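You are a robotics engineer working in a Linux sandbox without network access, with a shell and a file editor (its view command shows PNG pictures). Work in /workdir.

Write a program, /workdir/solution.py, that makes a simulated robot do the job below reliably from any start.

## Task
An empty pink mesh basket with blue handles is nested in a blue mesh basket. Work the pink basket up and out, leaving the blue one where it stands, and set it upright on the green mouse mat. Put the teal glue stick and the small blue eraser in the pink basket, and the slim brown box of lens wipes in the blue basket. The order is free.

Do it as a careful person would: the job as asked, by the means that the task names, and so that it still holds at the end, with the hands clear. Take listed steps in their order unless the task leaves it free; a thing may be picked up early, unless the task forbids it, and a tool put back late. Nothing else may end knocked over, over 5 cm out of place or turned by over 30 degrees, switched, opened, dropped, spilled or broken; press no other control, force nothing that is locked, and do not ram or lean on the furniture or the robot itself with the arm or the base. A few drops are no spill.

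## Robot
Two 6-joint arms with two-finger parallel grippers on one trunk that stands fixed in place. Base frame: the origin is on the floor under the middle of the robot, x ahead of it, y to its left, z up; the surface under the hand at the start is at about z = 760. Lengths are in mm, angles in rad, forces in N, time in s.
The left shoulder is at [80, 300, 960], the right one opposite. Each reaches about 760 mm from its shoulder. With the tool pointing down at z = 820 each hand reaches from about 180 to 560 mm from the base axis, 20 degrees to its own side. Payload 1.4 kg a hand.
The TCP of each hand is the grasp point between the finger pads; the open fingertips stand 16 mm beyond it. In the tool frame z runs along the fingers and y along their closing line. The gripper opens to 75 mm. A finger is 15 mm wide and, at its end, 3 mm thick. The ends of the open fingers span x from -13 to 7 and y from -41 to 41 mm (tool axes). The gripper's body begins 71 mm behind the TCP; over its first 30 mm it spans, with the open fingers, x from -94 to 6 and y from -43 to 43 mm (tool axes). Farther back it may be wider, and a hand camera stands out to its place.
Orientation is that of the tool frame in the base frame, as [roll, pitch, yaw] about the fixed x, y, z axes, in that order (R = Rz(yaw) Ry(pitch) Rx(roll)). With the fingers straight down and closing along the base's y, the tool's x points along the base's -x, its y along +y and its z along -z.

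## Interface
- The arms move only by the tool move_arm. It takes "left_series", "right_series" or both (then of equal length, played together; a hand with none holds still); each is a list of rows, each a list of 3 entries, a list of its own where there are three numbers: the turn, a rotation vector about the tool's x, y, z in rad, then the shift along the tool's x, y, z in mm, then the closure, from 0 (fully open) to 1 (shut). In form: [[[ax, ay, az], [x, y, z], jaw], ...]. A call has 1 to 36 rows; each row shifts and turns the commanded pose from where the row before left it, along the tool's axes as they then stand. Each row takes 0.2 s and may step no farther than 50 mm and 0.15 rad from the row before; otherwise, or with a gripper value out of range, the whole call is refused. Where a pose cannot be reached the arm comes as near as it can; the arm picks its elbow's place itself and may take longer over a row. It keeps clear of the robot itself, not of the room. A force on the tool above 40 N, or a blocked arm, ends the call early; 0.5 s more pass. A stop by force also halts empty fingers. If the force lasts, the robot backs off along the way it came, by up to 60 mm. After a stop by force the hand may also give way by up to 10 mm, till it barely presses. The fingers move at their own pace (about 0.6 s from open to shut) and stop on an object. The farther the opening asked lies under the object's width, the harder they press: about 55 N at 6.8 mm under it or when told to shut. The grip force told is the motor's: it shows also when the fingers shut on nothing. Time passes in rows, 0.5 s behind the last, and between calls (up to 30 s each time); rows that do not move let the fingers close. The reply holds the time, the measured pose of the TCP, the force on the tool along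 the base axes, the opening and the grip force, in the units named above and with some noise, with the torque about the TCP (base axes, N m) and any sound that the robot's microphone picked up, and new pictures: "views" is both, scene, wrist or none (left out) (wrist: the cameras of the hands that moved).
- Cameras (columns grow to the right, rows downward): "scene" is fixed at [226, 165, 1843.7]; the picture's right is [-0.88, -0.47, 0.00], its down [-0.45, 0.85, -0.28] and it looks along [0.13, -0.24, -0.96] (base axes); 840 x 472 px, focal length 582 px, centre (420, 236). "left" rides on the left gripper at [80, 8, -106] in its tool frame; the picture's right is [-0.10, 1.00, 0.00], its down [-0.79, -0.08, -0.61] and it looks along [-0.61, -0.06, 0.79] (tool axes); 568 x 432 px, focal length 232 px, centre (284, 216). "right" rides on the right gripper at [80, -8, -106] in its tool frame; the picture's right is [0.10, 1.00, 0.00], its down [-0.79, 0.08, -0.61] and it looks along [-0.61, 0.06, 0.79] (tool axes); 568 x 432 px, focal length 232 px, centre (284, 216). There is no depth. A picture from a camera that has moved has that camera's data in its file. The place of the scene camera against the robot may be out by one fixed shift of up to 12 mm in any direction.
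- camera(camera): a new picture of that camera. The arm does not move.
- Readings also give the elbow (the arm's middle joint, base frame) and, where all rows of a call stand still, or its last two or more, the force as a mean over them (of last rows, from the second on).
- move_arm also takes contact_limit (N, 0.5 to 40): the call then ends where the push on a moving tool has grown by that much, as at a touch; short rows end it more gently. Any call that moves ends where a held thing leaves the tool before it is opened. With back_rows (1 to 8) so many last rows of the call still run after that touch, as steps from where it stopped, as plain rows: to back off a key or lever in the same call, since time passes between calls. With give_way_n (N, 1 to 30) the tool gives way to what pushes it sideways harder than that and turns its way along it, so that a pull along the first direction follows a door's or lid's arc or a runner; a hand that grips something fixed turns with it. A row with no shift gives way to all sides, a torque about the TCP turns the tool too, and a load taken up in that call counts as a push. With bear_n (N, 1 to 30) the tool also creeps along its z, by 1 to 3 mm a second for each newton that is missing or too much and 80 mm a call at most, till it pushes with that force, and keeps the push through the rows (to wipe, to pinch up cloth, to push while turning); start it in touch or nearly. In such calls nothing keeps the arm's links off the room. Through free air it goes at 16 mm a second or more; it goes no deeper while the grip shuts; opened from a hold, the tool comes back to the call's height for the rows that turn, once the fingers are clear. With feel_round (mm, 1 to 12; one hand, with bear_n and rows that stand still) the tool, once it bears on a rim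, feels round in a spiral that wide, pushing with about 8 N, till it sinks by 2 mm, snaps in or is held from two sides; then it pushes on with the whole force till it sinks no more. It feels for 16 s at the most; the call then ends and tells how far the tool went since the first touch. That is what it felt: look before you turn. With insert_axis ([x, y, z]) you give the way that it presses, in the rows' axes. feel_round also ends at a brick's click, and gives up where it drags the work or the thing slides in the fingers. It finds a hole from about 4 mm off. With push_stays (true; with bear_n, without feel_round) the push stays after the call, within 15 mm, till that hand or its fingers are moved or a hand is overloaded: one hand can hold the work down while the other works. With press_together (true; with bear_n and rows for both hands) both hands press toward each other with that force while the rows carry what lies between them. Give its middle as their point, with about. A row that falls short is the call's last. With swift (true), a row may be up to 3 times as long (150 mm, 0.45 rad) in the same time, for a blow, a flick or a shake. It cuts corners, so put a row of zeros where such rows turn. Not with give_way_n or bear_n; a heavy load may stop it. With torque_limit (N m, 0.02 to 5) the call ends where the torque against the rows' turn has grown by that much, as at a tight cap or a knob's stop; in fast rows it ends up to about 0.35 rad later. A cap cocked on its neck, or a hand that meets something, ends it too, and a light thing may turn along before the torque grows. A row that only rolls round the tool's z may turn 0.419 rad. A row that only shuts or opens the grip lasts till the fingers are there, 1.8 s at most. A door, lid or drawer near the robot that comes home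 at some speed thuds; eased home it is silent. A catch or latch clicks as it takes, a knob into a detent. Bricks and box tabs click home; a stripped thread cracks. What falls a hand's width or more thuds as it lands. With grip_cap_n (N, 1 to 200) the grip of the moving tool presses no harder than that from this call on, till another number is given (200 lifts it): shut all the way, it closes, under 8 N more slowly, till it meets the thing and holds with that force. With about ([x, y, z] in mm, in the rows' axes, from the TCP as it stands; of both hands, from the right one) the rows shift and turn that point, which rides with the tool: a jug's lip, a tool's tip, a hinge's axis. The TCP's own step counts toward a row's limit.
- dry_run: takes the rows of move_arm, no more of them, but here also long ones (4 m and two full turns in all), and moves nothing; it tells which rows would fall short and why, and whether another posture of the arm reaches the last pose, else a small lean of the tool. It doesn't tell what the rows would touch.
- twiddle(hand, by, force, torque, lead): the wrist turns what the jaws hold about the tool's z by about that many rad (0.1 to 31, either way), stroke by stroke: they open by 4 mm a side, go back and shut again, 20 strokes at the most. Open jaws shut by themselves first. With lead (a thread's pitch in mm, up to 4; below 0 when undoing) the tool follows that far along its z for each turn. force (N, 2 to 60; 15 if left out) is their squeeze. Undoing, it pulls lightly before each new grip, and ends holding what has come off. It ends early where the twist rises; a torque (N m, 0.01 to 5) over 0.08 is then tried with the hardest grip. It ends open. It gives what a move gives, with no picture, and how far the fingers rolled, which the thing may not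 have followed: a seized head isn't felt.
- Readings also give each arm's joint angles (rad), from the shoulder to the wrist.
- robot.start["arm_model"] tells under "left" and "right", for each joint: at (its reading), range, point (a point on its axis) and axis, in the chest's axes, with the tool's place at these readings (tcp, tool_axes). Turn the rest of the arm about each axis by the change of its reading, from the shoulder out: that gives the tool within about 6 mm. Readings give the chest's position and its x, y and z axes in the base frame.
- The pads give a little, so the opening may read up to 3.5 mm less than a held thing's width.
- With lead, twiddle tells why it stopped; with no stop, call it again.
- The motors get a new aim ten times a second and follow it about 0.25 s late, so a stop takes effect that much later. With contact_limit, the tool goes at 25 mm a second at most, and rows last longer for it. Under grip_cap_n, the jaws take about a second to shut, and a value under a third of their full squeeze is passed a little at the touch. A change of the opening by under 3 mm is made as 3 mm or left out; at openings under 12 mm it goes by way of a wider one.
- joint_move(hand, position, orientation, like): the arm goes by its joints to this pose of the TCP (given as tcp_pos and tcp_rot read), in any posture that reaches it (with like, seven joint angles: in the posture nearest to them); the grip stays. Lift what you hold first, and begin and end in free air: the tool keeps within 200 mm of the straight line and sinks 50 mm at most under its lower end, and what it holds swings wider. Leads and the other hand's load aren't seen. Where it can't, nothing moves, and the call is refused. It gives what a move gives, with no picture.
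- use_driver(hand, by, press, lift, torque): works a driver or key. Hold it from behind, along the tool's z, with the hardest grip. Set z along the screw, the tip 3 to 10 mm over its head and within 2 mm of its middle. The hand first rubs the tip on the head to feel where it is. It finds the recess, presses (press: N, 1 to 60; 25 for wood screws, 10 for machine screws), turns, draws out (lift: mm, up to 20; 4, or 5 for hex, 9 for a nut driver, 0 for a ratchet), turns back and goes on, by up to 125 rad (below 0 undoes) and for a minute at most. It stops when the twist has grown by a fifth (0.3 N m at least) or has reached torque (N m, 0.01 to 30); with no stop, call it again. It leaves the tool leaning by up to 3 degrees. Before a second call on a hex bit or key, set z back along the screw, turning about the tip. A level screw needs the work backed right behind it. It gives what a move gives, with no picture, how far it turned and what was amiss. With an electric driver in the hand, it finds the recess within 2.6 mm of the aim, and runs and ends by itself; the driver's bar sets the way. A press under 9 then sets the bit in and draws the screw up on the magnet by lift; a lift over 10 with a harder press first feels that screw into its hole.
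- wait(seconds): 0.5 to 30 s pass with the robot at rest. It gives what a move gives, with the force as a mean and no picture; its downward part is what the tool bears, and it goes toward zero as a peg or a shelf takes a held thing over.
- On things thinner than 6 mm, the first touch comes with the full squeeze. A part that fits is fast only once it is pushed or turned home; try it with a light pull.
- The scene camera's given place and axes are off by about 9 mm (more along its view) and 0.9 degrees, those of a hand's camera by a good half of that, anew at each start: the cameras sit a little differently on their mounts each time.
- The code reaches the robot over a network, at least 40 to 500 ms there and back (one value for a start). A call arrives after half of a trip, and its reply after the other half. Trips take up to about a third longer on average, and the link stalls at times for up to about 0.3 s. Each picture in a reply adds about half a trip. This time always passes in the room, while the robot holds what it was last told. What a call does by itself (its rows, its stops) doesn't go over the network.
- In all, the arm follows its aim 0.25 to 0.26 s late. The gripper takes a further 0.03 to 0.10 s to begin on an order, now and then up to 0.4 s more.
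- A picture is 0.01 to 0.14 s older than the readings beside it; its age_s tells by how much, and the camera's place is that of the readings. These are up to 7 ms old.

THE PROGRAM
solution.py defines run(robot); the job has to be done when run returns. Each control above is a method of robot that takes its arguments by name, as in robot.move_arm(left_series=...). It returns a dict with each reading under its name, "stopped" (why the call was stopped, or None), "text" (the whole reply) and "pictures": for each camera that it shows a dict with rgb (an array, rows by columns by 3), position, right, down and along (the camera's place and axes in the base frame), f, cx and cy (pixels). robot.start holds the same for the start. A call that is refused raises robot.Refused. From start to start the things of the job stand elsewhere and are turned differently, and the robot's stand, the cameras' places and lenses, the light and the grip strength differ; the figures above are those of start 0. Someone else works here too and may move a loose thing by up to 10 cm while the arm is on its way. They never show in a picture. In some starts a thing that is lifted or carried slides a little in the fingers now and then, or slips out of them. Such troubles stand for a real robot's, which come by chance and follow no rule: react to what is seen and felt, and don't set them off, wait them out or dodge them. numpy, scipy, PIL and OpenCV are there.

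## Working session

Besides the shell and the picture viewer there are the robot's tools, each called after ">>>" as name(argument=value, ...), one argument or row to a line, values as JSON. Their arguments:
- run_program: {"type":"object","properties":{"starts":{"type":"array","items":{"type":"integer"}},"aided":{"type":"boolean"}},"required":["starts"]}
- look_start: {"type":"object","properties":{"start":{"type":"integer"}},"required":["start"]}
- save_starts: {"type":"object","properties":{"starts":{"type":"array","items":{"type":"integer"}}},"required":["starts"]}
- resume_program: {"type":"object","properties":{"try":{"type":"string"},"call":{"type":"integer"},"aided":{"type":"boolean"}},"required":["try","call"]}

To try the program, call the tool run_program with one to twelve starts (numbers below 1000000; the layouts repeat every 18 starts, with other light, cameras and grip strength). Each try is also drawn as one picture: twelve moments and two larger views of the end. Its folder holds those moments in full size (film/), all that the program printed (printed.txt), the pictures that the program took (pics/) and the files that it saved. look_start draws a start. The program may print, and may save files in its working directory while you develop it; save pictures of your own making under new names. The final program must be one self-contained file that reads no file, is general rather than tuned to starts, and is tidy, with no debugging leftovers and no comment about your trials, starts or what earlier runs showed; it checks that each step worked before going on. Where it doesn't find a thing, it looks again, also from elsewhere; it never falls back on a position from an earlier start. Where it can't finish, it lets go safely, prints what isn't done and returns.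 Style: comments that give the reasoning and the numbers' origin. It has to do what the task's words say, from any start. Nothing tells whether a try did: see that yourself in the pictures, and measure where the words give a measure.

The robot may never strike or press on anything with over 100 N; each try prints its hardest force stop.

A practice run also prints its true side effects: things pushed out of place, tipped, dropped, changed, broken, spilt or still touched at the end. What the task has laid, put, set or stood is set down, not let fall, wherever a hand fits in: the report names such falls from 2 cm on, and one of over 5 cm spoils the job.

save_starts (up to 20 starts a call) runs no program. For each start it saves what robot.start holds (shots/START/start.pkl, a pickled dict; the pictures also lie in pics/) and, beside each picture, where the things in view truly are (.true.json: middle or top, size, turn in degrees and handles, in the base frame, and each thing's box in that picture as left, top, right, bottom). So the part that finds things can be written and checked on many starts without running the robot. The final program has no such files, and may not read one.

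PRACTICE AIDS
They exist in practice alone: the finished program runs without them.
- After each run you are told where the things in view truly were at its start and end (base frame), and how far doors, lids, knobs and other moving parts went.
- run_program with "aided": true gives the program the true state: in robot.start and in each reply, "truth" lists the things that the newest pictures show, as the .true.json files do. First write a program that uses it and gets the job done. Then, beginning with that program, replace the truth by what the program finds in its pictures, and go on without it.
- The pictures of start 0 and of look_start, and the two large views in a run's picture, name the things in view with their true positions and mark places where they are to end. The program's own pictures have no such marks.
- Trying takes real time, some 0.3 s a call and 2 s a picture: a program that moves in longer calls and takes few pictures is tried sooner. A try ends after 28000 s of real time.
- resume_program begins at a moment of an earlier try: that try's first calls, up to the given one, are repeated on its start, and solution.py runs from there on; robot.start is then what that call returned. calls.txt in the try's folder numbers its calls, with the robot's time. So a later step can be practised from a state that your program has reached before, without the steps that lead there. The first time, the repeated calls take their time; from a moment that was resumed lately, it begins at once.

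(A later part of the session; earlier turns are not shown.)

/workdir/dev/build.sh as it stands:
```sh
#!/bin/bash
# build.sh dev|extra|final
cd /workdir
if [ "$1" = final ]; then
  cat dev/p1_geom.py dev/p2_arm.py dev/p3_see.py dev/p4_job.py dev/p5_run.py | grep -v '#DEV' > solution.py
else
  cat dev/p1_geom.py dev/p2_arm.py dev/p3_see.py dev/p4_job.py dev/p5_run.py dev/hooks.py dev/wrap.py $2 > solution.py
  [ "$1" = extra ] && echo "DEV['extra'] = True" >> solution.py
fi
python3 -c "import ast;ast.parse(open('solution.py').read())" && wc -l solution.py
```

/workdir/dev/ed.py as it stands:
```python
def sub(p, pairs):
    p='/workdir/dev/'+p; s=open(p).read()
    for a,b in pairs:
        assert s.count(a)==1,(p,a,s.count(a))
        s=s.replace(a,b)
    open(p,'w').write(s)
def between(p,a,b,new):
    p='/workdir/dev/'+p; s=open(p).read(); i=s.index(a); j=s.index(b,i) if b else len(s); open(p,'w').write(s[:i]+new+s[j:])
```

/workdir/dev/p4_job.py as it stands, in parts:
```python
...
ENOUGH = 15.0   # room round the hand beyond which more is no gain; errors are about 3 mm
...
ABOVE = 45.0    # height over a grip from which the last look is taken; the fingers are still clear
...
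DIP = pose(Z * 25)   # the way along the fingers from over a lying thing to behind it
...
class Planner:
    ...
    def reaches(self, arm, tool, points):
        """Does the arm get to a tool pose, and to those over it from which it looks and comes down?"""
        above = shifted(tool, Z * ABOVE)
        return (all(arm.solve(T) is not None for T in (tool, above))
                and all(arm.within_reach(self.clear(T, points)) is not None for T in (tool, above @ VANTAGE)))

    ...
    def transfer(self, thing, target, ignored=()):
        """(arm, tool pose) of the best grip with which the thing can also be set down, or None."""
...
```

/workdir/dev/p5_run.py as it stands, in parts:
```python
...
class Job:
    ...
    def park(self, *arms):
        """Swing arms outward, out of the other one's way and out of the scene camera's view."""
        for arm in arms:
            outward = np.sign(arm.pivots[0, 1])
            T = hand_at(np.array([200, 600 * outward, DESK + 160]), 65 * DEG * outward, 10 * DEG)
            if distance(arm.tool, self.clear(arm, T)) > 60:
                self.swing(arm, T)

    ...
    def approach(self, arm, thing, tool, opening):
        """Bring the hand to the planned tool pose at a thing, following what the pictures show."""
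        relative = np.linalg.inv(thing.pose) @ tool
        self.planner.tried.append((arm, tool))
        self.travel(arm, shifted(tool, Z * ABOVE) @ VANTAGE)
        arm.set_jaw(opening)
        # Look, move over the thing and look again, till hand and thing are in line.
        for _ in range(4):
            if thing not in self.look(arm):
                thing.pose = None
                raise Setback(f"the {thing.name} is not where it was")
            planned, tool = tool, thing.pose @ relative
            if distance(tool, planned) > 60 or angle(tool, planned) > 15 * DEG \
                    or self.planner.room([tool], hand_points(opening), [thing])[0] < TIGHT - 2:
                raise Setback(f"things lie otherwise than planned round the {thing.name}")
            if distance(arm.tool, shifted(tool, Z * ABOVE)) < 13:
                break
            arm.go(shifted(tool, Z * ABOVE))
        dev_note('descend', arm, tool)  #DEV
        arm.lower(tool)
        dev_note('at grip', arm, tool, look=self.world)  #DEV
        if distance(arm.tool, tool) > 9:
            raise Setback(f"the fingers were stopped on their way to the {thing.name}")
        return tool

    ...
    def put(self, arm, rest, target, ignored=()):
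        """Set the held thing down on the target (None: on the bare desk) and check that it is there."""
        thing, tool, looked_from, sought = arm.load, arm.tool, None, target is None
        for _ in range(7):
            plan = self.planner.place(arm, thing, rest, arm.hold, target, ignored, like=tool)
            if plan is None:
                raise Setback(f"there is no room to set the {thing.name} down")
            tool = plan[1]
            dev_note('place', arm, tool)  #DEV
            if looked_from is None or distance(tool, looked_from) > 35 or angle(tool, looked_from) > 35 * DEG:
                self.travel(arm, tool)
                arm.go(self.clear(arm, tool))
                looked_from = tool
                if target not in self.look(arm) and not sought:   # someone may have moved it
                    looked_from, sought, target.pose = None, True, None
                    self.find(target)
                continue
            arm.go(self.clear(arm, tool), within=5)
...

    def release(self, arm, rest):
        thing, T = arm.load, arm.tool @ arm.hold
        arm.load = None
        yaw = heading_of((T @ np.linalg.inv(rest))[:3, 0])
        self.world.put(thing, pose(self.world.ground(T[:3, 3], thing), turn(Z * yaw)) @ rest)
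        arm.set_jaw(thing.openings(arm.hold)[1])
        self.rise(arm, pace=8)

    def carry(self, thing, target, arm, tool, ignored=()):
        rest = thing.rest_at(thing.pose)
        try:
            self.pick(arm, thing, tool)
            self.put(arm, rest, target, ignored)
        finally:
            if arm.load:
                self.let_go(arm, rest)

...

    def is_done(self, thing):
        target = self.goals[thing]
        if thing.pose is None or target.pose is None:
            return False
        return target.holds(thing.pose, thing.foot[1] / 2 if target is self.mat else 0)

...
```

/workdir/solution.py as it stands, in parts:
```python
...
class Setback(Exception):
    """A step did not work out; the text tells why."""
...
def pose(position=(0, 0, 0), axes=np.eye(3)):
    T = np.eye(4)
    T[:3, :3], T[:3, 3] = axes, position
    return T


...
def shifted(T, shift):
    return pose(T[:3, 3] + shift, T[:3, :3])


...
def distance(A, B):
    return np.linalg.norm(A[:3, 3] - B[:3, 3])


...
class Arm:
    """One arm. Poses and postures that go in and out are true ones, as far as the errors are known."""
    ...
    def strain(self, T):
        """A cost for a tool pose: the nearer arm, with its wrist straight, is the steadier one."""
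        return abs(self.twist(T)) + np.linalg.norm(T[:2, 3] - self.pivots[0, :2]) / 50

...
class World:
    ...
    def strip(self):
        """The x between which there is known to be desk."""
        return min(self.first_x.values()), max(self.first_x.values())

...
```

```bash
cd /workdir; python3 - <<'EOF'
import ast,re,collections
src=open('solution.py').read(); t=ast.parse(src)
defs=set()
for n in ast.walk(t):
    if isinstance(n,(ast.FunctionDef,ast.ClassDef)): defs.add(n.name)
    elif isinstance(n,ast.Name) and isinstance(n.ctx,ast.Store): defs.add(n.id)
    elif isinstance(n,ast.Attribute) and isinstance(n.ctx,ast.Store): defs.add(n.attr)
    elif isinstance(n,ast.alias): defs.add(n.asname or n.name)
    elif isinstance(n,ast.arg): defs.add(n.arg)
uses=collections.Counter([n.id for n in ast.walk(t) if isinstance(n,ast.Name) and isinstance(n.ctx,ast.Load)]+[n.attr for n in ast.walk(t) if isinstance(n,ast.Attribute) and isinstance(n.ctx,ast.Load)])
print('unused',[d for d in defs if not uses[d]])
import builtins
print('undefined',{n.id for n in ast.walk(t) if isinstance(n,ast.Name) and n.id not in defs and not hasattr(builtins,n.id)})
print([l.strip() for l in src.split('\n') if re.search(r'\b(trial|runs?|starts?|layout|debug|open\()\b',l) and ('#' in l or '"""' in l)])
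EOF
sed -n '/^ENOUGH/,/^def grips_on/p;/^class Planner/,/def grips(self, thing, ignored/p;/    def shifts/,/^class Job/p;/    def push(self, thing, arm/,/    def pick/p' solution.py
```

```text
unused ['run', '_']
undefined {'setback', 'refusal', 'trouble'}
['# Colour that runs on beyond the outline belongs to something larger.', '# Each camera keeps its exposure and cast, and at the start each has much bare desk in view.', 'They run nearly square to one of its sides, or the fingers would glance off."""']
ENOUGH = 15.0   # room round the hand beyond which more is no gain; errors are about 3 mm
TIGHT = 3.0     # least room with which a move is planned
ABOVE = 45.0    # height over a grip from which the last look is taken; the fingers are still clear
VANTAGE = pose([20, 0, -60])   # the step back from there to where the camera sees all of a thing
DIP = pose(Z * 25)   # the way along the fingers from over a lying thing to behind it
RUN_UP = 6.0    # how far behind it they then are


def grips_on(thing):
class Planner:
    def __init__(self, world):
        self.world = world
        self.tried = []   # (arm, tool pose) of the grips and pushes that have been begun

    def clear(self, T, points):
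        """T, raised till points in its axes pass 20 mm over the tallest thing: the nested baskets,
        later the glue stick on a basket's floor."""
        level = DESK + (124 if any(thing.inner for thing in self.world.things) else 102) + 20
        return shifted(T, Z * max(0, level - apply(T, points)[:, 2].min()))

    def reaches(self, arm, tool, points):
        """Does the arm get to a tool pose, and to those over it from which it looks and comes down?"""
        above = shifted(tool, Z * ABOVE)
        return (all(arm.solve(T) is not None for T in (tool, above))
                and all(arm.within_reach(self.clear(T, points)) is not None for T in (tool, above @ VANTAGE)))

    def cost(self, arm, tool):
        """What speaks against an arm taking a tool pose. One that has failed is not the first choice again."""
        repeats = sum(other is arm and distance(T, tool) < 12 and angle(T, tool) < 6 * DEG for other, T in self.tried)
        return arm.strain(tool) + 8 * repeats

    def room(self, tools, points, ignored):
        """Least room for the points on the way straight down to each tool pose."""
        cloud = clouds(tools, points)
        return np.min([self.world.room(cloud + Z * rise, ignored) for rise in (0, 25, 55)], axis=0)

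    def grips(self, thing, ignored=()):
    def shifts(self, thing, ignored):
        """The shifts by which a lying thing can be slid, those into the open and toward an arm first.
        They run nearly square to one of its sides, or the fingers would glance off."""
        T, body, options = thing.pose, apply(thing.pose, thing.body), []
        mats = [mat for mat in self.world.known(Mat) if not mat.holds(T)]   # it would shove a mat by the edge
        for side, slant, length in product(range(0, 360, 90), (0, -20, 20), (25, 50, 75, 100)):
            shift = turn(Z * (heading_of(T[:3, 0]) + (side + slant) * DEG)) @ X * length
            path = body + np.linspace(0, shift, 6)[:, None]
            rooms, end = self.world.room(path, ignored), T[:3, 3] + shift
            keeps_clear = all(gaps.min() > min(gaps[0] - 1, ENOUGH)
                              for gaps in [rooms] + [mat.room(path).min(axis=1) for mat in mats])
            if keeps_clear and end[0] > min(T[0, 3] - 1, self.world.strip()[0]):
                reach = min(np.linalg.norm((end - arm.pivots[0])[:2]) for arm in self.world.arms)
                options.append((min(rooms[-1], 60) - length / 8 - abs(slant) / 4 - reach / 5, shift))
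        return [shift for _, shift in sorted(options, key=lambda option: -option[0])]

    def push(self, thing, target, ignored=()):
        """(arm, tool pose, stroke) that pushes a lying thing to where it can be gripped, or None.
        From that pose the shut fingers first DIP behind the thing, which gets them under a rim, too."""
        if isinstance(thing, Basket) or thing.stands(thing.pose):
            return None
        T, ignored, hand = thing.pose, [thing, *ignored], hand_points(0)
        ends = np.vstack([hand[hand[:, 2] > -10] - Z * back for back in (0, 4, 8)])   # closely spaced
        leans = np.array(list(product(range(0, 360, 30), (20, 35), (0, -20, 20, -40, 40))))
        tools = [hand_at(np.zeros(3), *lean * DEG) for lean in leans]
        tools = [shifted(tool, -min(apply(tool, hand), key=lambda point: point[2])) for tool in tools]
        for shift in self.shifts(thing, ignored)[:16]:
            # The fingers' lowest corner goes along the line through the thing's middle.
            way = shift / np.linalg.norm(shift)
            line, stroke = T[:3, 3] - np.outer(np.arange(0, 100, 2), way), shift + way * RUN_UP
            free = thing.room(clouds(tools, ends)[:, None] + line[:, None]).min(axis=2) > RUN_UP
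            behind = np.array([shifted(tool, spot) for tool, spot in zip(tools, line[free.argmax(axis=1)])])
            starts = behind @ np.linalg.inv(DIP)
            rooms = np.min([self.room(starts, hand, ignored),
                            self.room([shifted(tool, stroke) for tool in behind], hand, ignored)]
                           + [self.world.room(clouds(behind, hand) + stroke * share, ignored)
                              for share in (0, 1 / 3, 2 / 3)], axis=0)
            options = [(min(room, ENOUGH) - abs(lean[2]) / 5 - self.cost(arm, start), arm, start)
                       for room, lean, start in zip(rooms, leans, starts) for arm in self.world.arms if room > TIGHT]
            thing.pose = shifted(T, shift)
            helps, thing.pose = options and self.transfer(thing, target, ignored), T
            for _, arm, start in sorted(options, key=lambda option: -option[0]) if helps else ():
                if self.reaches(arm, start, hand) and self.reaches(arm, shifted(start @ DIP, stroke), hand):
                    return arm, start, stroke
        return None


# ---------------------------------------------------------------- the job

class Job:
    def push(self, thing, arm, tool, stroke):
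        """Slide a thing with the shut fingers. These moves aren't corrected: that would press on what stops them."""
        behind = self.approach(arm, thing, tool, 0) @ DIP
        arm.line(behind, pace=4)
        arm.line(shifted(behind, stroke), pace=5)
        self.world.put(thing, shifted(thing.pose, stroke))
        self.rise(arm)
        if thing not in self.look(arm):
            thing.pose = None

    def pick(self, arm, thing, tool):
```

```bash
cd /workdir/dev; cat > e14.py <<'EOF'
from ed import *
sub('p4_job.py',[
('''        """T, raised till points in its axes pass 20 mm over the tallest thing: the nested baskets,
        later the glue stick on a basket's floor."""''','''        """T, raised till points in its axes pass 20 mm over the tallest thing: the nested baskets
        (124 mm), later the glue stick on the floor of the basket on the mat (102 mm)."""'''),
('''        """What speaks against an arm taking a tool pose. One that has failed is not the first choice again."""
''','''        """What speaks against an arm taking a tool pose. One that has failed costs half of ENOUGH
        more each time, so that a setback leads to another grip if there is one."""
'''),
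("return arm.strain(tool) + 8 * repeats","return arm.strain(tool) + repeats * ENOUGH / 2"),
('''            if keeps_clear and end[0] >''','''            # Never toward the desk's edge beyond where things are known to stand.
            if keeps_clear and end[0] >'''),
('''            thing.pose = shifted(T, shift)
            helps, thing.pose = options and self.transfer(thing, target, ignored), T
            for _, arm, start in sorted(options, key=lambda option: -option[0]) if helps else ():
                if self.reaches(arm, start, hand) and self.reaches(arm, shifted(start @ DIP, stroke), hand):
                    return arm, start, stroke
        return None
''','''            if options and self.can_take_at(shifted(T, shift), thing, target, ignored):
                for _, arm, start in sorted(options, key=lambda option: -option[0]):
                    if self.reaches(arm, start, hand) and self.reaches(arm, shifted(start @ DIP, stroke), hand):
                        return arm, start, stroke
        return None

    def can_take_at(self, T, thing, target, ignored):
        """Could the thing be brought to the target if it lay at T?"""
        actual, thing.pose = thing.pose, T
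        plan = self.transfer(thing, target, ignored)
        thing.pose = actual
        return plan is not None
'''),
('''class Planner:
''','''class Planner:
    """Tries grips, places and pushes on the map. Merits and costs are in mm of room round the hand."""

'''),
])
sub('p5_run.py',[
('''class Job:
''','''class Job:
    """The steps of the job, each with its check. A step that fails raises a Setback."""

'''),
('''            outward = np.sign(arm.pivots[0, 1])
''','''            outward = np.sign(arm.pivots[0, 1])
            # About 320 mm from the shoulder the arm still holds the fingers down at this height.
'''),
('''            planned, tool = tool, thing.pose @ relative
''','''            planned, tool = tool, thing.pose @ relative
            # The scene camera errs by up to about 30 mm; twice that means that the thing was moved.
'''),
('''            if distance(arm.tool, shifted(tool, Z * ABOVE)) < 13:
''','''            if distance(arm.tool, shifted(tool, Z * ABOVE)) < 13:   # the way down takes up so much
'''),
('''        if distance(arm.tool, tool) > 9:
''','''        if distance(arm.tool, tool) > 9:   # twice what friction leaves, half a flat thing's height
'''),
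('''        """Slide a thing with the shut fingers. These moves aren't corrected: that would press on what stops them."""
''','''        """Slide a thing with the shut fingers. Unlike Arm.go, single moves don't press on and on
        against whatever may stop them."""
'''),
('''            if looked_from is None or distance(tool, looked_from) > 35''','''            # The map is only as good as 3 mm near the posture from which it was last corrected.
            if looked_from is None or distance(tool, looked_from) > 35'''),
('''    def release(self, arm, rest):
''','''    def release(self, arm, rest):
        """Open the fingers, note where the load now lies, and rise clear of it."""
'''),
('''    def carry(self, thing, target, arm, tool, ignored=()):
''','''    def carry(self, thing, target, arm, tool, ignored=()):
        """Pick a thing up and put it on the target; whatever happens, end with an empty hand."""
'''),
('''    def is_done(self, thing):
''','''    def is_done(self, thing):
        """Is a thing in its basket, or the basket with its foot on the mat?"""
'''),
])
EOF
grep -q can_take_at p4_job.py || python3 e14.py; export OMP_NUM_THREADS=1 OPENBLAS_NUM_THREADS=1; python3 t42.py move 60 3; cd ..; dev/build.sh final; awk 'length>120{print FNR": "length}' solution.py; cp solution.py final_v1.py; md5sum solution.py
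```

```text
60 6 OK pin <era [ 429. -330.] y-12 room 27> PUSH[-55.  11.] h0 p35 r20 era glu box room 4  11s
61 7 OK pin <era [ 370. -256.] y85 room 35> PUSH[-31.   2.] h90 p20 r-40 era glu box room 6  16s
62 8 OK pin <era [ 357. -205.] y-82 room 38> PUSH[-31.  -4.] h90 p20 r-40 era glu box room 6  7s
1374 solution.py
43847db163f66297a3941d9f0c2d723a  solution.py
```

>>> run_program(
  starts=[1008,1009,1010,1011,1012,1013,1014,1015,1016],
)

```text
start 1008: the program ran to its end; ended at 234 s after 98 calls; force stops 0; side effects: none; picture: runs/022_start1008/film.png
truly, at the start (base frame, mm): pink basket middle [490.0, 0.0, 839.0], turned -90.0 degrees; green mouse mat top [509.0, -287.0, 762.0], turned -88.0 degrees; glue stick middle [392.0, -314.0, 808.0], turned 148.0 degrees; pink basket top [490.0, 0.0, 803.0], turned -90.0 degrees; blue eraser middle [371.0, -192.0, 768.0], turned 50.0 degrees; lens wipes box middle [505.0, 225.0, 768.0], turned -71.0 degrees; blue basket top [490.0, 0.0, 763.0], turned -90.0 degrees; green mouse mat middle [540.0, -280.0, 761.0], turned -90.0 degrees; pink basket left handle middle [490.0, 61.0, 881.0], turned to -0.0 degrees (shut 0.0, open 100.0); pink basket right handle middle [490.0, -61.0, 881.0], turned to -0.0 degrees (shut 0.0, open 100.0); blue basket left handle middle [490.0, 61.0, 842.0], turned to -0.0 degrees (shut 0.0, open 100.0); blue basket right handle middle [490.0, -61.0, 842.0], turned to -0.0 degrees (shut 0.0, open 100.0); blue butterfly claw hair clip jaw middle [685.0, 272.0, 781.0], turned to -0.0 degrees (shut 0.0, open 52.0); blue butterfly claw hair clip middle [685.0, 272.0, 767.0], turned -115.0 degrees; blue basket middle [490.0, 0.0, 799.0], turned -90.0 degrees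; black claw hair clip jaw middle [698.0, 194.0, 774.0], turned to -0.0 degrees (shut 0.0, open 52.0)
truly, at the end (base frame, mm): pink basket middle [519.0, -278.0, 802.0], turned -91.0 degrees; green mouse mat top [509.0, -287.0, 762.0], turned -88.0 degrees; glue stick middle [503.0, -308.0, 814.0], turned 158.0 degrees; pink basket top [519.0, -278.0, 765.0], turned -91.0 degrees; blue eraser middle [520.0, -252.0, 773.0], turned -1.0 degrees; lens wipes box middle [487.0, 1.0, 771.0], turned -90.0 degrees; blue basket top [485.0, -1.0, 763.0], turned -90.0 degrees; pink basket right handle middle [518.0, -338.0, 844.0], turned to -0.0 degrees (shut 0.0, open 100.0)
truly, parts that move: pink basket left handle turns from 0 (shut) to 100 (open) degrees: -0 at the start, -0 to -0 on the way, -0 at the end; pink basket right handle turns from 0 (shut) to 100 (open) degrees: -0 at the start, -0 to -0 on the way, -0 at the end; blue basket left handle turns from 0 (shut) to 100 (open) degrees: -0 at the start, -0 to -0 on the way, -0 at the end; blue basket right handle turns from 0 (shut) to 100 (open) degrees: -0 at the start, -0 to -0 on the way, -0 at the end; blue butterfly claw hair clip jaw turns from 0 (shut) to 52 (open) degrees: -0 at the start, -0 to -0 on the way, -0 at the end; black claw hair clip jaw turns from 0 (shut) to 52 (open) degrees: -0 at the start, -0 to -0 on the way, -0 at the end; pink plush hair clip jaw turns from 0 (shut) to 24 (open) degrees: -0 at the start, -0 to -0 on the way, -0 at the end; cream spotted bow hair clip jaw turns from 0 (shut) to 24 (open) degrees: -0 at the start, -0 to -0 on the way, -0 at the end

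start 1009: the program ran to its end; ended at 228 s after 102 calls; force stops 0; side effects: none; picture: runs/022_start1009/film.png
truly, at the start (base frame, mm): pink basket middle [540.0, 100.0, 839.0], turned -90.0 degrees; green mouse mat top [559.0, -187.0, 762.0], turned -88.0 degrees; glue stick middle [456.0, -104.0, 808.0], turned 122.0 degrees; pink basket top [540.0, 100.0, 803.0], turned -90.0 degrees; blue eraser middle [434.0, -303.0, 768.0], turned 105.0 degrees; lens wipes box middle [499.0, 366.0, 768.0], turned -100.0 degrees; blue basket top [540.0, 100.0, 763.0], turned -90.0 degrees; pink basket left handle middle [540.0, 161.0, 881.0], turned to -0.0 degrees (shut 0.0, open 100.0); blue basket left handle middle [540.0, 161.0, 842.0], turned to -0.0 degrees (shut 0.0, open 100.0); green mouse mat middle [590.0, -180.0, 761.0], turned -90.0 degrees; blue basket middle [540.0, 100.0, 799.0], turned -90.0 degrees; pink basket right handle middle [540.0, 39.0, 881.0], turned to -0.0 degrees (shut 0.0, open 100.0); blue basket right handle middle [540.0, 39.0, 842.0], turned to -0.0 degrees (shut 0.0, open 100.0); blue bow hair clip middle [724.0, 224.0, 767.0], turned -32.0 degrees; blue butterfly claw hair clip jaw middle [735.0, 372.0, 781.0], turned to -0.0 degrees (shut 0.0, open 52.0); blue butterfly claw hair clip middle [735.0, 372.0, 767.0], turned -115.0 degrees
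truly, at the end (base frame, mm): pink basket middle [585.0, -181.0, 802.0], turned -93.0 degrees; green mouse mat top [559.0, -187.0, 762.0], turned -88.0 degrees; glue stick middle [581.0, -152.0, 814.0], turned 129.0 degrees; blue eraser middle [574.0, -196.0, 773.0], turned 87.0 degrees; lens wipes box middle [542.0, 97.0, 771.0], turned 90.0 degrees; blue basket top [540.0, 95.0, 763.0], turned -90.0 degrees
truly, parts that move: pink basket left handle turns from 0 (shut) to 100 (open) degrees: -0 at the start, -0 to -0 on the way, -0 at the end; blue basket left handle turns from 0 (shut) to 100 (open) degrees: -0 at the start, -0 to -0 on the way, -0 at the end; pink basket right handle turns from 0 (shut) to 100 (open) degrees: -0 at the start, -0 to -0 on the way, -0 at the end; blue basket right handle turns from 0 (shut) to 100 (open) degrees: -0 at the start, -0 to -0 on the way, -0 at the end; blue butterfly claw hair clip jaw turns from 0 (shut) to 52 (open) degrees: -0 at the start, -0 to -0 on the way, -0 at the end; black claw hair clip jaw turns from 0 (shut) to 52 (open) degrees: -0 at the start, -0 to -0 on the way, -0 at the end; pink plush hair clip jaw turns from 0 (shut) to 24 (open) degrees: -0 at the start, -0 to -0 on the way, -0 at the end; silver bow hair clip jaw turns from 0 (shut) to 24 (open) degrees: -0 at the start, -0 to -0 on the way, -0 at the end

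start 1010: the program ran to its end; ended at 246 s after 93 calls; force stops 0; side effects: none; picture: runs/022_start1010/film.png
truly, at the start (base frame, mm): pink basket middle [440.0, 100.0, 839.0], turned -90.0 degrees; green mouse mat top [459.0, -187.0, 762.0], turned -88.0 degrees; glue stick middle [318.0, 12.0, 808.0], turned -137.0 degrees; pink basket top [440.0, 100.0, 803.0], turned -90.0 degrees; blue eraser middle [342.0, -81.0, 768.0], turned 155.0 degrees; lens wipes box middle [392.0, 379.0, 768.0], turned 164.0 degrees; blue basket top [440.0, 100.0, 763.0], turned -90.0 degrees; pink basket left handle middle [440.0, 161.0, 881.0], turned to -0.0 degrees (shut 0.0, open 100.0); blue basket left handle middle [440.0, 161.0, 842.0], turned to -0.0 degrees (shut 0.0, open 100.0); green mouse mat middle [490.0, -180.0, 761.0], turned -90.0 degrees; blue basket middle [440.0, 100.0, 799.0], turned -90.0 degrees; pink basket right handle middle [440.0, 39.0, 881.0], turned to -0.0 degrees (shut 0.0, open 100.0); blue bow hair clip middle [624.0, 224.0, 767.0], turned -32.0 degrees; blue butterfly claw hair clip jaw middle [635.0, 372.0, 781.0], turned to -0.0 degrees (shut 0.0, open 52.0); blue basket right handle middle [440.0, 39.0, 842.0], turned to -0.0 degrees (shut 0.0, open 100.0); black claw hair clip jaw middle [648.0, 294.0, 774.0], turned to -0.0 degrees (shut 0.0, open 52.0)
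truly, at the end (base frame, mm): pink basket middle [467.0, -180.0, 802.0], turned -90.0 degrees; green mouse mat top [459.0, -187.0, 762.0], turned -88.0 degrees; glue stick middle [460.0, -141.0, 814.0], turned -150.0 degrees; pink basket top [467.0, -180.0, 765.0], turned -90.0 degrees; blue eraser middle [469.0, -199.0, 773.0], turned -180.0 degrees; lens wipes box middle [443.0, 98.0, 771.0], turned 90.0 degrees; blue basket top [440.0, 96.0, 763.0], turned -90.0 degrees
truly, parts that move: pink basket left handle turns from 0 (shut) to 100 (open) degrees: -0 at the start, -0 to -0 on the way, -0 at the end; blue basket left handle turns from 0 (shut) to 100 (open) degrees: -0 at the start, -0 to -0 on the way, -0 at the end; pink basket right handle turns from 0 (shut) to 100 (open) degrees: -0 at the start, -0 to -0 on the way, -0 at the end; blue butterfly claw hair clip jaw turns from 0 (shut) to 52 (open) degrees: -0 at the start, -0 to -0 on the way, -0 at the end; blue basket right handle turns from 0 (shut) to 100 (open) degrees: -0 at the start, -0 to -0 on the way, -0 at the end; black claw hair clip jaw turns from 0 (shut) to 52 (open) degrees: -0 at the start, -0 to -0 on the way, -0 at the end; cream spotted bow hair clip jaw turns from 0 (shut) to 24 (open) degrees: -0 at the start, -0 to -0 on the way, -0 at the end; pink plush hair clip jaw turns from 0 (shut) to 24 (open) degrees: -0 at the start, -0 to -0 on the way, -0 at the end

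start 1011: the program ran to its end; ended at 267 s after 117 calls; force stops 0; side effects: none; picture: runs/022_start1011/film.png
truly, at the start (base frame, mm): pink basket middle [490.0, 100.0, 839.0], turned -90.0 degrees; green mouse mat top [509.0, -187.0, 762.0], turned -88.0 degrees; glue stick middle [386.0, -27.0, 808.0], turned 15.0 degrees; pink basket top [490.0, 100.0, 803.0], turned -90.0 degrees; blue eraser middle [407.0, -192.0, 768.0], turned -81.0 degrees; lens wipes box middle [463.0, 418.0, 768.0], turned -163.0 degrees; blue basket top [490.0, 100.0, 763.0], turned -90.0 degrees; pink basket left handle middle [490.0, 161.0, 881.0], turned to -0.0 degrees (shut 0.0, open 100.0); blue basket left handle middle [490.0, 161.0, 842.0], turned to -0.0 degrees (shut 0.0, open 100.0); green mouse mat middle [540.0, -180.0, 761.0], turned -90.0 degrees; blue basket middle [490.0, 100.0, 799.0], turned -90.0 degrees; pink basket right handle middle [490.0, 39.0, 881.0], turned to -0.0 degrees (shut 0.0, open 100.0); blue basket right handle middle [490.0, 39.0, 842.0], turned to -0.0 degrees (shut 0.0, open 100.0); blue bow hair clip middle [674.0, 224.0, 767.0], turned -32.0 degrees; blue butterfly claw hair clip jaw middle [685.0, 372.0, 781.0], turned to -0.0 degrees (shut 0.0, open 52.0); blue butterfly claw hair clip middle [685.0, 372.0, 767.0], turned -115.0 degrees
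truly, at the end (base frame, mm): pink basket middle [512.0, -178.0, 802.0], turned -90.0 degrees; green mouse mat top [509.0, -187.0, 762.0], turned -88.0 degrees; glue stick middle [501.0, -213.0, 814.0], turned -5.0 degrees; pink basket top [512.0, -178.0, 765.0], turned -90.0 degrees; blue eraser middle [514.0, -169.0, 773.0], turned 1.0 degrees; lens wipes box middle [491.0, 96.0, 771.0], turned 89.0 degrees; blue basket top [489.0, 96.0, 763.0], turned -91.0 degrees
truly, parts that move: pink basket left handle turns from 0 (shut) to 100 (open) degrees: -0 at the start, -0 to -0 on the way, -0 at the end; blue basket left handle turns from 0 (shut) to 100 (open) degrees: -0 at the start, -0 to -0 on the way, -0 at the end; pink basket right handle turns from 0 (shut) to 100 (open) degrees: -0 at the start, -0 to -0 on the way, -0 at the end; blue basket right handle turns from 0 (shut) to 100 (open) degrees: -0 at the start, -0 to -0 on the way, -0 at the end; blue butterfly claw hair clip jaw turns from 0 (shut) to 52 (open) degrees: -0 at the start, -0 to -0 on the way, -0 at the end; black claw hair clip jaw turns from 0 (shut) to 52 (open) degrees: -0 at the start, -0 to -0 on the way, -0 at the end; pink plush hair clip jaw turns from 0 (shut) to 24 (open) degrees: -0 at the start, -0 to -0 on the way, -0 at the end; white plush rabbit hair clip jaw turns from 0 (shut) to 24 (open) degrees: -0 at the start, -0 to -0 on the way, -0 at the end
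Setback: the box of lens wipes slipped out of the fingers.
Setback: things lie otherwise than planned round the box of lens wipes.

start 1012: the program ran to its end; ended at 226 s after 95 calls; force stops 0; side effects: none; picture: runs/022_start1012/film.png
truly, at the start (base frame, mm): pink basket middle [490.0, 0.0, 839.0], turned -90.0 degrees; green mouse mat top [509.0, -287.0, 762.0], turned -88.0 degrees; glue stick middle [399.0, -200.0, 808.0], turned 43.0 degrees; pink basket top [490.0, 0.0, 803.0], turned -90.0 degrees; blue eraser middle [364.0, -362.0, 768.0], turned 120.0 degrees; lens wipes box middle [519.0, 207.0, 768.0], turned 16.0 degrees; blue basket top [490.0, 0.0, 763.0], turned -90.0 degrees; green mouse mat middle [540.0, -280.0, 761.0], turned -90.0 degrees; pink basket right handle middle [490.0, -61.0, 881.0], turned to -0.0 degrees (shut 0.0, open 100.0); pink basket left handle middle [490.0, 61.0, 881.0], turned to -0.0 degrees (shut 0.0, open 100.0); blue basket right handle middle [490.0, -61.0, 842.0], turned to -0.0 degrees (shut 0.0, open 100.0); blue basket left handle middle [490.0, 61.0, 842.0], turned to -0.0 degrees (shut 0.0, open 100.0); blue butterfly claw hair clip jaw middle [685.0, 272.0, 781.0], turned to -0.0 degrees (shut 0.0, open 52.0); blue butterfly claw hair clip middle [685.0, 272.0, 767.0], turned -115.0 degrees; blue basket middle [490.0, 0.0, 799.0], turned -90.0 degrees; black claw hair clip jaw middle [698.0, 194.0, 774.0], turned to -0.0 degrees (shut 0.0, open 52.0)
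truly, at the end (base frame, mm): pink basket middle [521.0, -277.0, 802.0], turned -90.0 degrees; green mouse mat top [509.0, -287.0, 762.0], turned -88.0 degrees; glue stick middle [506.0, -241.0, 814.0], turned 34.0 degrees; pink basket top [521.0, -277.0, 765.0], turned -90.0 degrees; blue eraser middle [520.0, -300.0, 773.0], turned -179.0 degrees; lens wipes box middle [489.0, -2.0, 771.0], turned -90.0 degrees; blue basket top [488.0, -2.0, 763.0], turned -90.0 degrees; pink basket right handle middle [521.0, -338.0, 844.0], turned to -0.0 degrees (shut 0.0, open 100.0)
truly, parts that move: pink basket right handle turns from 0 (shut) to 100 (open) degrees: -0 at the start, -0 to -0 on the way, -0 at the end; pink basket left handle turns from 0 (shut) to 100 (open) degrees: -0 at the start, -0 to -0 on the way, -0 at the end; blue basket right handle turns from 0 (shut) to 100 (open) degrees: -0 at the start, -0 to -0 on the way, -0 at the end; blue basket left handle turns from 0 (shut) to 100 (open) degrees: -0 at the start, -0 to -0 on the way, -0 at the end; blue butterfly claw hair clip jaw turns from 0 (shut) to 52 (open) degrees: -0 at the start, -0 to -0 on the way, -0 at the end; black claw hair clip jaw turns from 0 (shut) to 52 (open) degrees: -0 at the start, -0 to -0 on the way, -0 at the end; pink plush hair clip jaw turns from 0 (shut) to 24 (open) degrees: -0 at the start, -0 to -0 on the way, -0 at the end; white plush rabbit hair clip jaw turns from 0 (shut) to 24 (open) degrees: -0 at the start, -0 to -0 on the way, -0 at the end

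start 1013: the program ran to its end; ended at 240 s after 93 calls; force stops 0; side effects: none; picture: runs/022_start1013/film.png
truly, at the start (base frame, mm): pink basket middle [440.0, 100.0, 839.0], turned -90.0 degrees; green mouse mat top [459.0, -187.0, 762.0], turned -88.0 degrees; glue stick middle [436.0, -34.0, 808.0], turned -145.0 degrees; pink basket top [440.0, 100.0, 803.0], turned -90.0 degrees; blue eraser middle [328.0, -127.0, 768.0], turned -45.0 degrees; lens wipes box middle [478.0, 297.0, 768.0], turned -131.0 degrees; blue basket top [440.0, 100.0, 763.0], turned -90.0 degrees; pink basket left handle middle [440.0, 161.0, 881.0], turned to -0.0 degrees (shut 0.0, open 100.0); blue basket left handle middle [440.0, 161.0, 842.0], turned to -0.0 degrees (shut 0.0, open 100.0); green mouse mat middle [490.0, -180.0, 761.0], turned -90.0 degrees; blue basket middle [440.0, 100.0, 799.0], turned -90.0 degrees; pink basket right handle middle [440.0, 39.0, 881.0], turned to -0.0 degrees (shut 0.0, open 100.0); blue basket right handle middle [440.0, 39.0, 842.0], turned to -0.0 degrees (shut 0.0, open 100.0); blue bow hair clip middle [624.0, 224.0, 767.0], turned -32.0 degrees; blue butterfly claw hair clip jaw middle [635.0, 372.0, 781.0], turned to -0.0 degrees (shut 0.0, open 52.0); black claw hair clip jaw middle [648.0, 294.0, 774.0], turned to -0.0 degrees (shut 0.0, open 52.0)
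truly, at the end (base frame, mm): pink basket middle [468.0, -182.0, 802.0], turned -90.0 degrees; green mouse mat top [459.0, -187.0, 762.0], turned -88.0 degrees; glue stick middle [454.0, -221.0, 814.0], turned -140.0 degrees; pink basket top [468.0, -182.0, 765.0], turned -90.0 degrees; blue eraser middle [469.0, -172.0, 773.0], turned 0.0 degrees; lens wipes box middle [438.0, 105.0, 771.0], turned 89.0 degrees; blue basket top [439.0, 99.0, 763.0], turned -91.0 degrees; pink basket right handle middle [467.0, -243.0, 844.0], turned to -0.0 degrees (shut 0.0, open 100.0)
truly, parts that move: pink basket left handle turns from 0 (shut) to 100 (open) degrees: -0 at the start, -0 to -0 on the way, -0 at the end; blue basket left handle turns from 0 (shut) to 100 (open) degrees: -0 at the start, -0 to -0 on the way, -0 at the end; pink basket right handle turns from 0 (shut) to 100 (open) degrees: -0 at the start, -0 to 0.1 on the way, -0 at the end; blue basket right handle turns from 0 (shut) to 100 (open) degrees: -0 at the start, -0 to -0 on the way, -0 at the end; blue butterfly claw hair clip jaw turns from 0 (shut) to 52 (open) degrees: -0 at the start, -0 to -0 on the way, -0 at the end; black claw hair clip jaw turns from 0 (shut) to 52 (open) degrees: -0 at the start, -0 to -0 on the way, -0 at the end; cream spotted bow hair clip jaw turns from 0 (shut) to 24 (open) degrees: -0 at the start, -0 to -0 on the way, -0 at the end; pink plush hair clip jaw turns from 0 (shut) to 24 (open) degrees: -0 at the start, -0 to -0 on the way, -0 at the end

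start 1014: the program ran to its end; ended at 226 s after 104 calls; force stops 0; side effects: none; picture: runs/022_start1014/film.png
truly, at the start (base frame, mm): pink basket middle [490.0, 50.0, 839.0], turned -90.0 degrees; green mouse mat top [509.0, -237.0, 762.0], turned -88.0 degrees; glue stick middle [374.0, -166.0, 808.0], turned -27.0 degrees; pink basket top [490.0, 50.0, 803.0], turned -90.0 degrees; blue eraser middle [398.0, -354.0, 768.0], turned -100.0 degrees; lens wipes box middle [365.0, 132.0, 768.0], turned -89.0 degrees; blue basket top [490.0, 50.0, 763.0], turned -90.0 degrees; green mouse mat middle [540.0, -230.0, 761.0], turned -90.0 degrees; pink basket left handle middle [490.0, 111.0, 881.0], turned to -0.0 degrees (shut 0.0, open 100.0); blue basket left handle middle [490.0, 111.0, 842.0], turned to -0.0 degrees (shut 0.0, open 100.0); blue basket middle [490.0, 50.0, 799.0], turned -90.0 degrees; pink basket right handle middle [490.0, -11.0, 881.0], turned to -0.0 degrees (shut 0.0, open 100.0); blue basket right handle middle [490.0, -11.0, 842.0], turned to -0.0 degrees (shut 0.0, open 100.0); blue butterfly claw hair clip jaw middle [685.0, 322.0, 781.0], turned to -0.0 degrees (shut 0.0, open 52.0); blue butterfly claw hair clip middle [685.0, 322.0, 767.0], turned -115.0 degrees; blue bow hair clip middle [674.0, 174.0, 767.0], turned -32.0 degrees
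truly, at the end (base frame, mm): pink basket middle [516.0, -229.0, 802.0], turned -90.0 degrees; glue stick middle [500.0, -210.0, 814.0], turned -39.0 degrees; pink basket top [516.0, -229.0, 765.0], turned -90.0 degrees; blue eraser middle [505.0, -251.0, 773.0], turned -90.0 degrees; lens wipes box middle [500.0, 51.0, 771.0], turned -90.0 degrees; blue basket top [489.0, 47.0, 763.0], turned -90.0 degrees
truly, parts that move: pink basket left handle turns from 0 (shut) to 100 (open) degrees: -0 at the start, -0 to -0 on the way, -0 at the end; blue basket left handle turns from 0 (shut) to 100 (open) degrees: -0 at the start, -0 to -0 on the way, -0 at the end; pink basket right handle turns from 0 (shut) to 100 (open) degrees: -0 at the start, -0 to -0 on the way, -0 at the end; blue basket right handle turns from 0 (shut) to 100 (open) degrees: -0 at the start, -0 to -0 on the way, -0 at the end; blue butterfly claw hair clip jaw turns from 0 (shut) to 52 (open) degrees: -0 at the start, -0 to -0 on the way, -0 at the end; black claw hair clip jaw turns from 0 (shut) to 52 (open) degrees: -0 at the start, -0 to -0 on the way, -0 at the end; pink plush hair clip jaw turns from 0 (shut) to 24 (open) degrees: -0 at the start, -0 to -0 on the way, -0 at the end; silver bow hair clip jaw turns from 0 (shut) to 24 (open) degrees: -0 at the start, -0 to -0 on the way, -0 at the end
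Setback: things lie otherwise than planned round the eraser.
Setback: things lie otherwise than planned round the eraser.

start 1015: the program ran to its end; ended at 244 s after 106 calls; force stops 0; side effects: none; picture: runs/022_start1015/film.png
truly, at the start (base frame, mm): pink basket middle [440.0, 0.0, 839.0], turned -90.0 degrees; green mouse mat top [459.0, -287.0, 762.0], turned -88.0 degrees; glue stick middle [348.0, -149.0, 808.0], turned 107.0 degrees; pink basket top [440.0, 0.0, 803.0], turned -90.0 degrees; blue eraser middle [309.0, -290.0, 768.0], turned -3.0 degrees; lens wipes box middle [477.0, 171.0, 768.0], turned -167.0 degrees; blue basket top [440.0, 0.0, 763.0], turned -90.0 degrees; green mouse mat middle [490.0, -280.0, 761.0], turned -90.0 degrees; pink basket left handle middle [440.0, 61.0, 881.0], turned to -0.0 degrees (shut 0.0, open 100.0); pink basket right handle middle [440.0, -61.0, 881.0], turned to -0.0 degrees (shut 0.0, open 100.0); blue basket left handle middle [440.0, 61.0, 842.0], turned to -0.0 degrees (shut 0.0, open 100.0); blue basket right handle middle [440.0, -61.0, 842.0], turned to -0.0 degrees (shut 0.0, open 100.0); blue butterfly claw hair clip jaw middle [635.0, 272.0, 781.0], turned to -0.0 degrees (shut 0.0, open 52.0); blue butterfly claw hair clip middle [635.0, 272.0, 767.0], turned -115.0 degrees; black claw hair clip jaw middle [648.0, 194.0, 774.0], turned to -0.0 degrees (shut 0.0, open 52.0); black claw hair clip middle [646.0, 194.0, 765.0], turned -70.0 degrees
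truly, at the end (base frame, mm): pink basket middle [471.0, -277.0, 802.0], turned -92.0 degrees; green mouse mat top [459.0, -287.0, 762.0], turned -88.0 degrees; glue stick middle [466.0, -248.0, 814.0], turned 109.0 degrees; pink basket top [471.0, -277.0, 765.0], turned -92.0 degrees; blue eraser middle [472.0, -302.0, 773.0], turned -2.0 degrees; lens wipes box middle [441.0, -6.0, 771.0], turned 89.0 degrees; blue basket top [439.0, -4.0, 763.0], turned -91.0 degrees; pink basket right handle middle [469.0, -338.0, 844.0], turned to -0.0 degrees (shut 0.0, open 100.0)
truly, parts that move: pink basket left handle turns from 0 (shut) to 100 (open) degrees: -0 at the start, -0 to -0 on the way, -0 at the end; pink basket right handle turns from 0 (shut) to 100 (open) degrees: -0 at the start, -0 to -0 on the way, -0 at the end; blue basket left handle turns from 0 (shut) to 100 (open) degrees: -0 at the start, -0 to -0 on the way, -0 at the end; blue basket right handle turns from 0 (shut) to 100 (open) degrees: -0 at the start, -0 to -0 on the way, -0 at the end; blue butterfly claw hair clip jaw turns from 0 (shut) to 52 (open) degrees: -0 at the start, -0 to -0 on the way, -0 at the end; black claw hair clip jaw turns from 0 (shut) to 52 (open) degrees: -0 at the start, -0 to -0 on the way, -0 at the end; pink plush hair clip jaw turns from 0 (shut) to 24 (open) degrees: -0 at the start, -0 to -0 on the way, -0 at the end; white plush rabbit hair clip jaw turns from 0 (shut) to 24 (open) degrees: -0 at the start, -0 to -0 on the way, -0 at the end
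Setback: the box of lens wipes slipped out of the fingers.

start 1016: the program ran to its end; ended at 231 s after 93 calls; force stops 0; side effects: none; picture: runs/022_start1016/film.png
truly, at the start (base frame, mm): pink basket middle [440.0, 100.0, 839.0], turned -90.0 degrees; green mouse mat top [459.0, -187.0, 762.0], turned -88.0 degrees; glue stick middle [326.0, -59.0, 808.0], turned 173.0 degrees; pink basket top [440.0, 100.0, 803.0], turned -90.0 degrees; blue eraser middle [309.0, -174.0, 768.0], turned 176.0 degrees; lens wipes box middle [372.0, 415.0, 768.0], turned 62.0 degrees; blue basket top [440.0, 100.0, 763.0], turned -90.0 degrees; pink basket left handle middle [440.0, 161.0, 881.0], turned to -0.0 degrees (shut 0.0, open 100.0); blue basket left handle middle [440.0, 161.0, 842.0], turned to -0.0 degrees (shut 0.0, open 100.0); green mouse mat middle [490.0, -180.0, 761.0], turned -90.0 degrees; blue basket middle [440.0, 100.0, 799.0], turned -90.0 degrees; pink basket right handle middle [440.0, 39.0, 881.0], turned to -0.0 degrees (shut 0.0, open 100.0); blue bow hair clip middle [624.0, 224.0, 767.0], turned -32.0 degrees; blue basket right handle middle [440.0, 39.0, 842.0], turned to -0.0 degrees (shut 0.0, open 100.0); blue butterfly claw hair clip jaw middle [635.0, 372.0, 781.0], turned to -0.0 degrees (shut 0.0, open 52.0); black claw hair clip jaw middle [648.0, 294.0, 774.0], turned to -0.0 degrees (shut 0.0, open 52.0)
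truly, at the end (base frame, mm): pink basket middle [468.0, -179.0, 802.0], turned -90.0 degrees; green mouse mat top [459.0, -187.0, 762.0], turned -88.0 degrees; glue stick middle [465.0, -146.0, 814.0], turned 160.0 degrees; pink basket top [468.0, -179.0, 765.0], turned -90.0 degrees; blue eraser middle [470.0, -204.0, 773.0], turned -180.0 degrees; lens wipes box middle [440.0, 98.0, 771.0], turned -90.0 degrees; blue basket top [439.0, 96.0, 763.0], turned -90.0 degrees
truly, parts that move: pink basket left handle turns from 0 (shut) to 100 (open) degrees: -0 at the start, -0 to -0 on the way, -0 at the end; blue basket left handle turns from 0 (shut) to 100 (open) degrees: -0 at the start, -0 to -0 on the way, -0 at the end; pink basket right handle turns from 0 (shut) to 100 (open) degrees: -0 at the start, -0 to -0 on the way, -0 at the end; blue basket right handle turns from 0 (shut) to 100 (open) degrees: -0 at the start, -0 to -0 on the way, -0 at the end; blue butterfly claw hair clip jaw turns from 0 (shut) to 52 (open) degrees: -0 at the start, -0 to -0 on the way, -0 at the end; black claw hair clip jaw turns from 0 (shut) to 52 (open) degrees: -0 at the start, -0 to -0 on the way, -0 at the end; cream spotted bow hair clip jaw turns from 0 (shut) to 24 (open) degrees: -0 at the start, -0 to -0 on the way, -0 at the end; pink plush hair clip jaw turns from 0 (shut) to 24 (open) degrees: -0 at the start, -0 to -0 on the way, -0 at the end
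```

```bash
cd /workdir; ls runs/022_start1011 runs/022_start1011/film | paste -sd' '; ls runs/022_start1011/pics | tail -24 | paste -sd' '; tail -48 runs/022_start1011/calls.txt | cut -c1-170 | head -30
```

```text
runs/022_start1011: calls.txt film film.png pics printed.txt solution.py  runs/022_start1011/film: 00_0s.png 01_12s.png 02_33s.png 03_53s.png 04_77s.png 05_102s.png 06_128s.png 07_154s.png 08_182s.png 09_215s.png 10_253s.png 11_267s.png
082_right.json 082_right.png 093_right.json 093_right.png 098_left.json 098_left.png 100_left.json 100_left.png 109_scene.json 109_scene.png 112_left.json 112_left.png 114_left.json 114_left.png 119_left.json 119_left.png 121_left.json 121_left.png 132_left.json 132_left.png 143_left.json 143_left.png 146_scene.json 146_scene.png
70 162.6 s move_arm
71 165.4 s move_arm
72 165.5 s camera
73 171.5 s move_arm
74 175.3 s move_arm
75 176.7 s move_arm
76 176.8 s camera
77 179.3 s move_arm
78 179.4 s camera
79 181.7 s move_arm
80 183.7 s move_arm
81 186.4 s move_arm
82 192.4 s move_arm
83 197.0 s move_arm
84 201.8 s move_arm
85 201.9 s camera
86 207.2 s move_arm
87 208.8 s move_arm
88 208.9 s camera
89 211.7 s move_arm
90 211.8 s camera
91 215.3 s move_arm
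92 217.1 s move_arm
93 218.3 s move_arm
94 218.3 s camera
95 220.9 s move_arm
96 221.0 s camera
97 222.9 s move_arm
98 225.2 s move_arm
99 226.4 s move_arm
```

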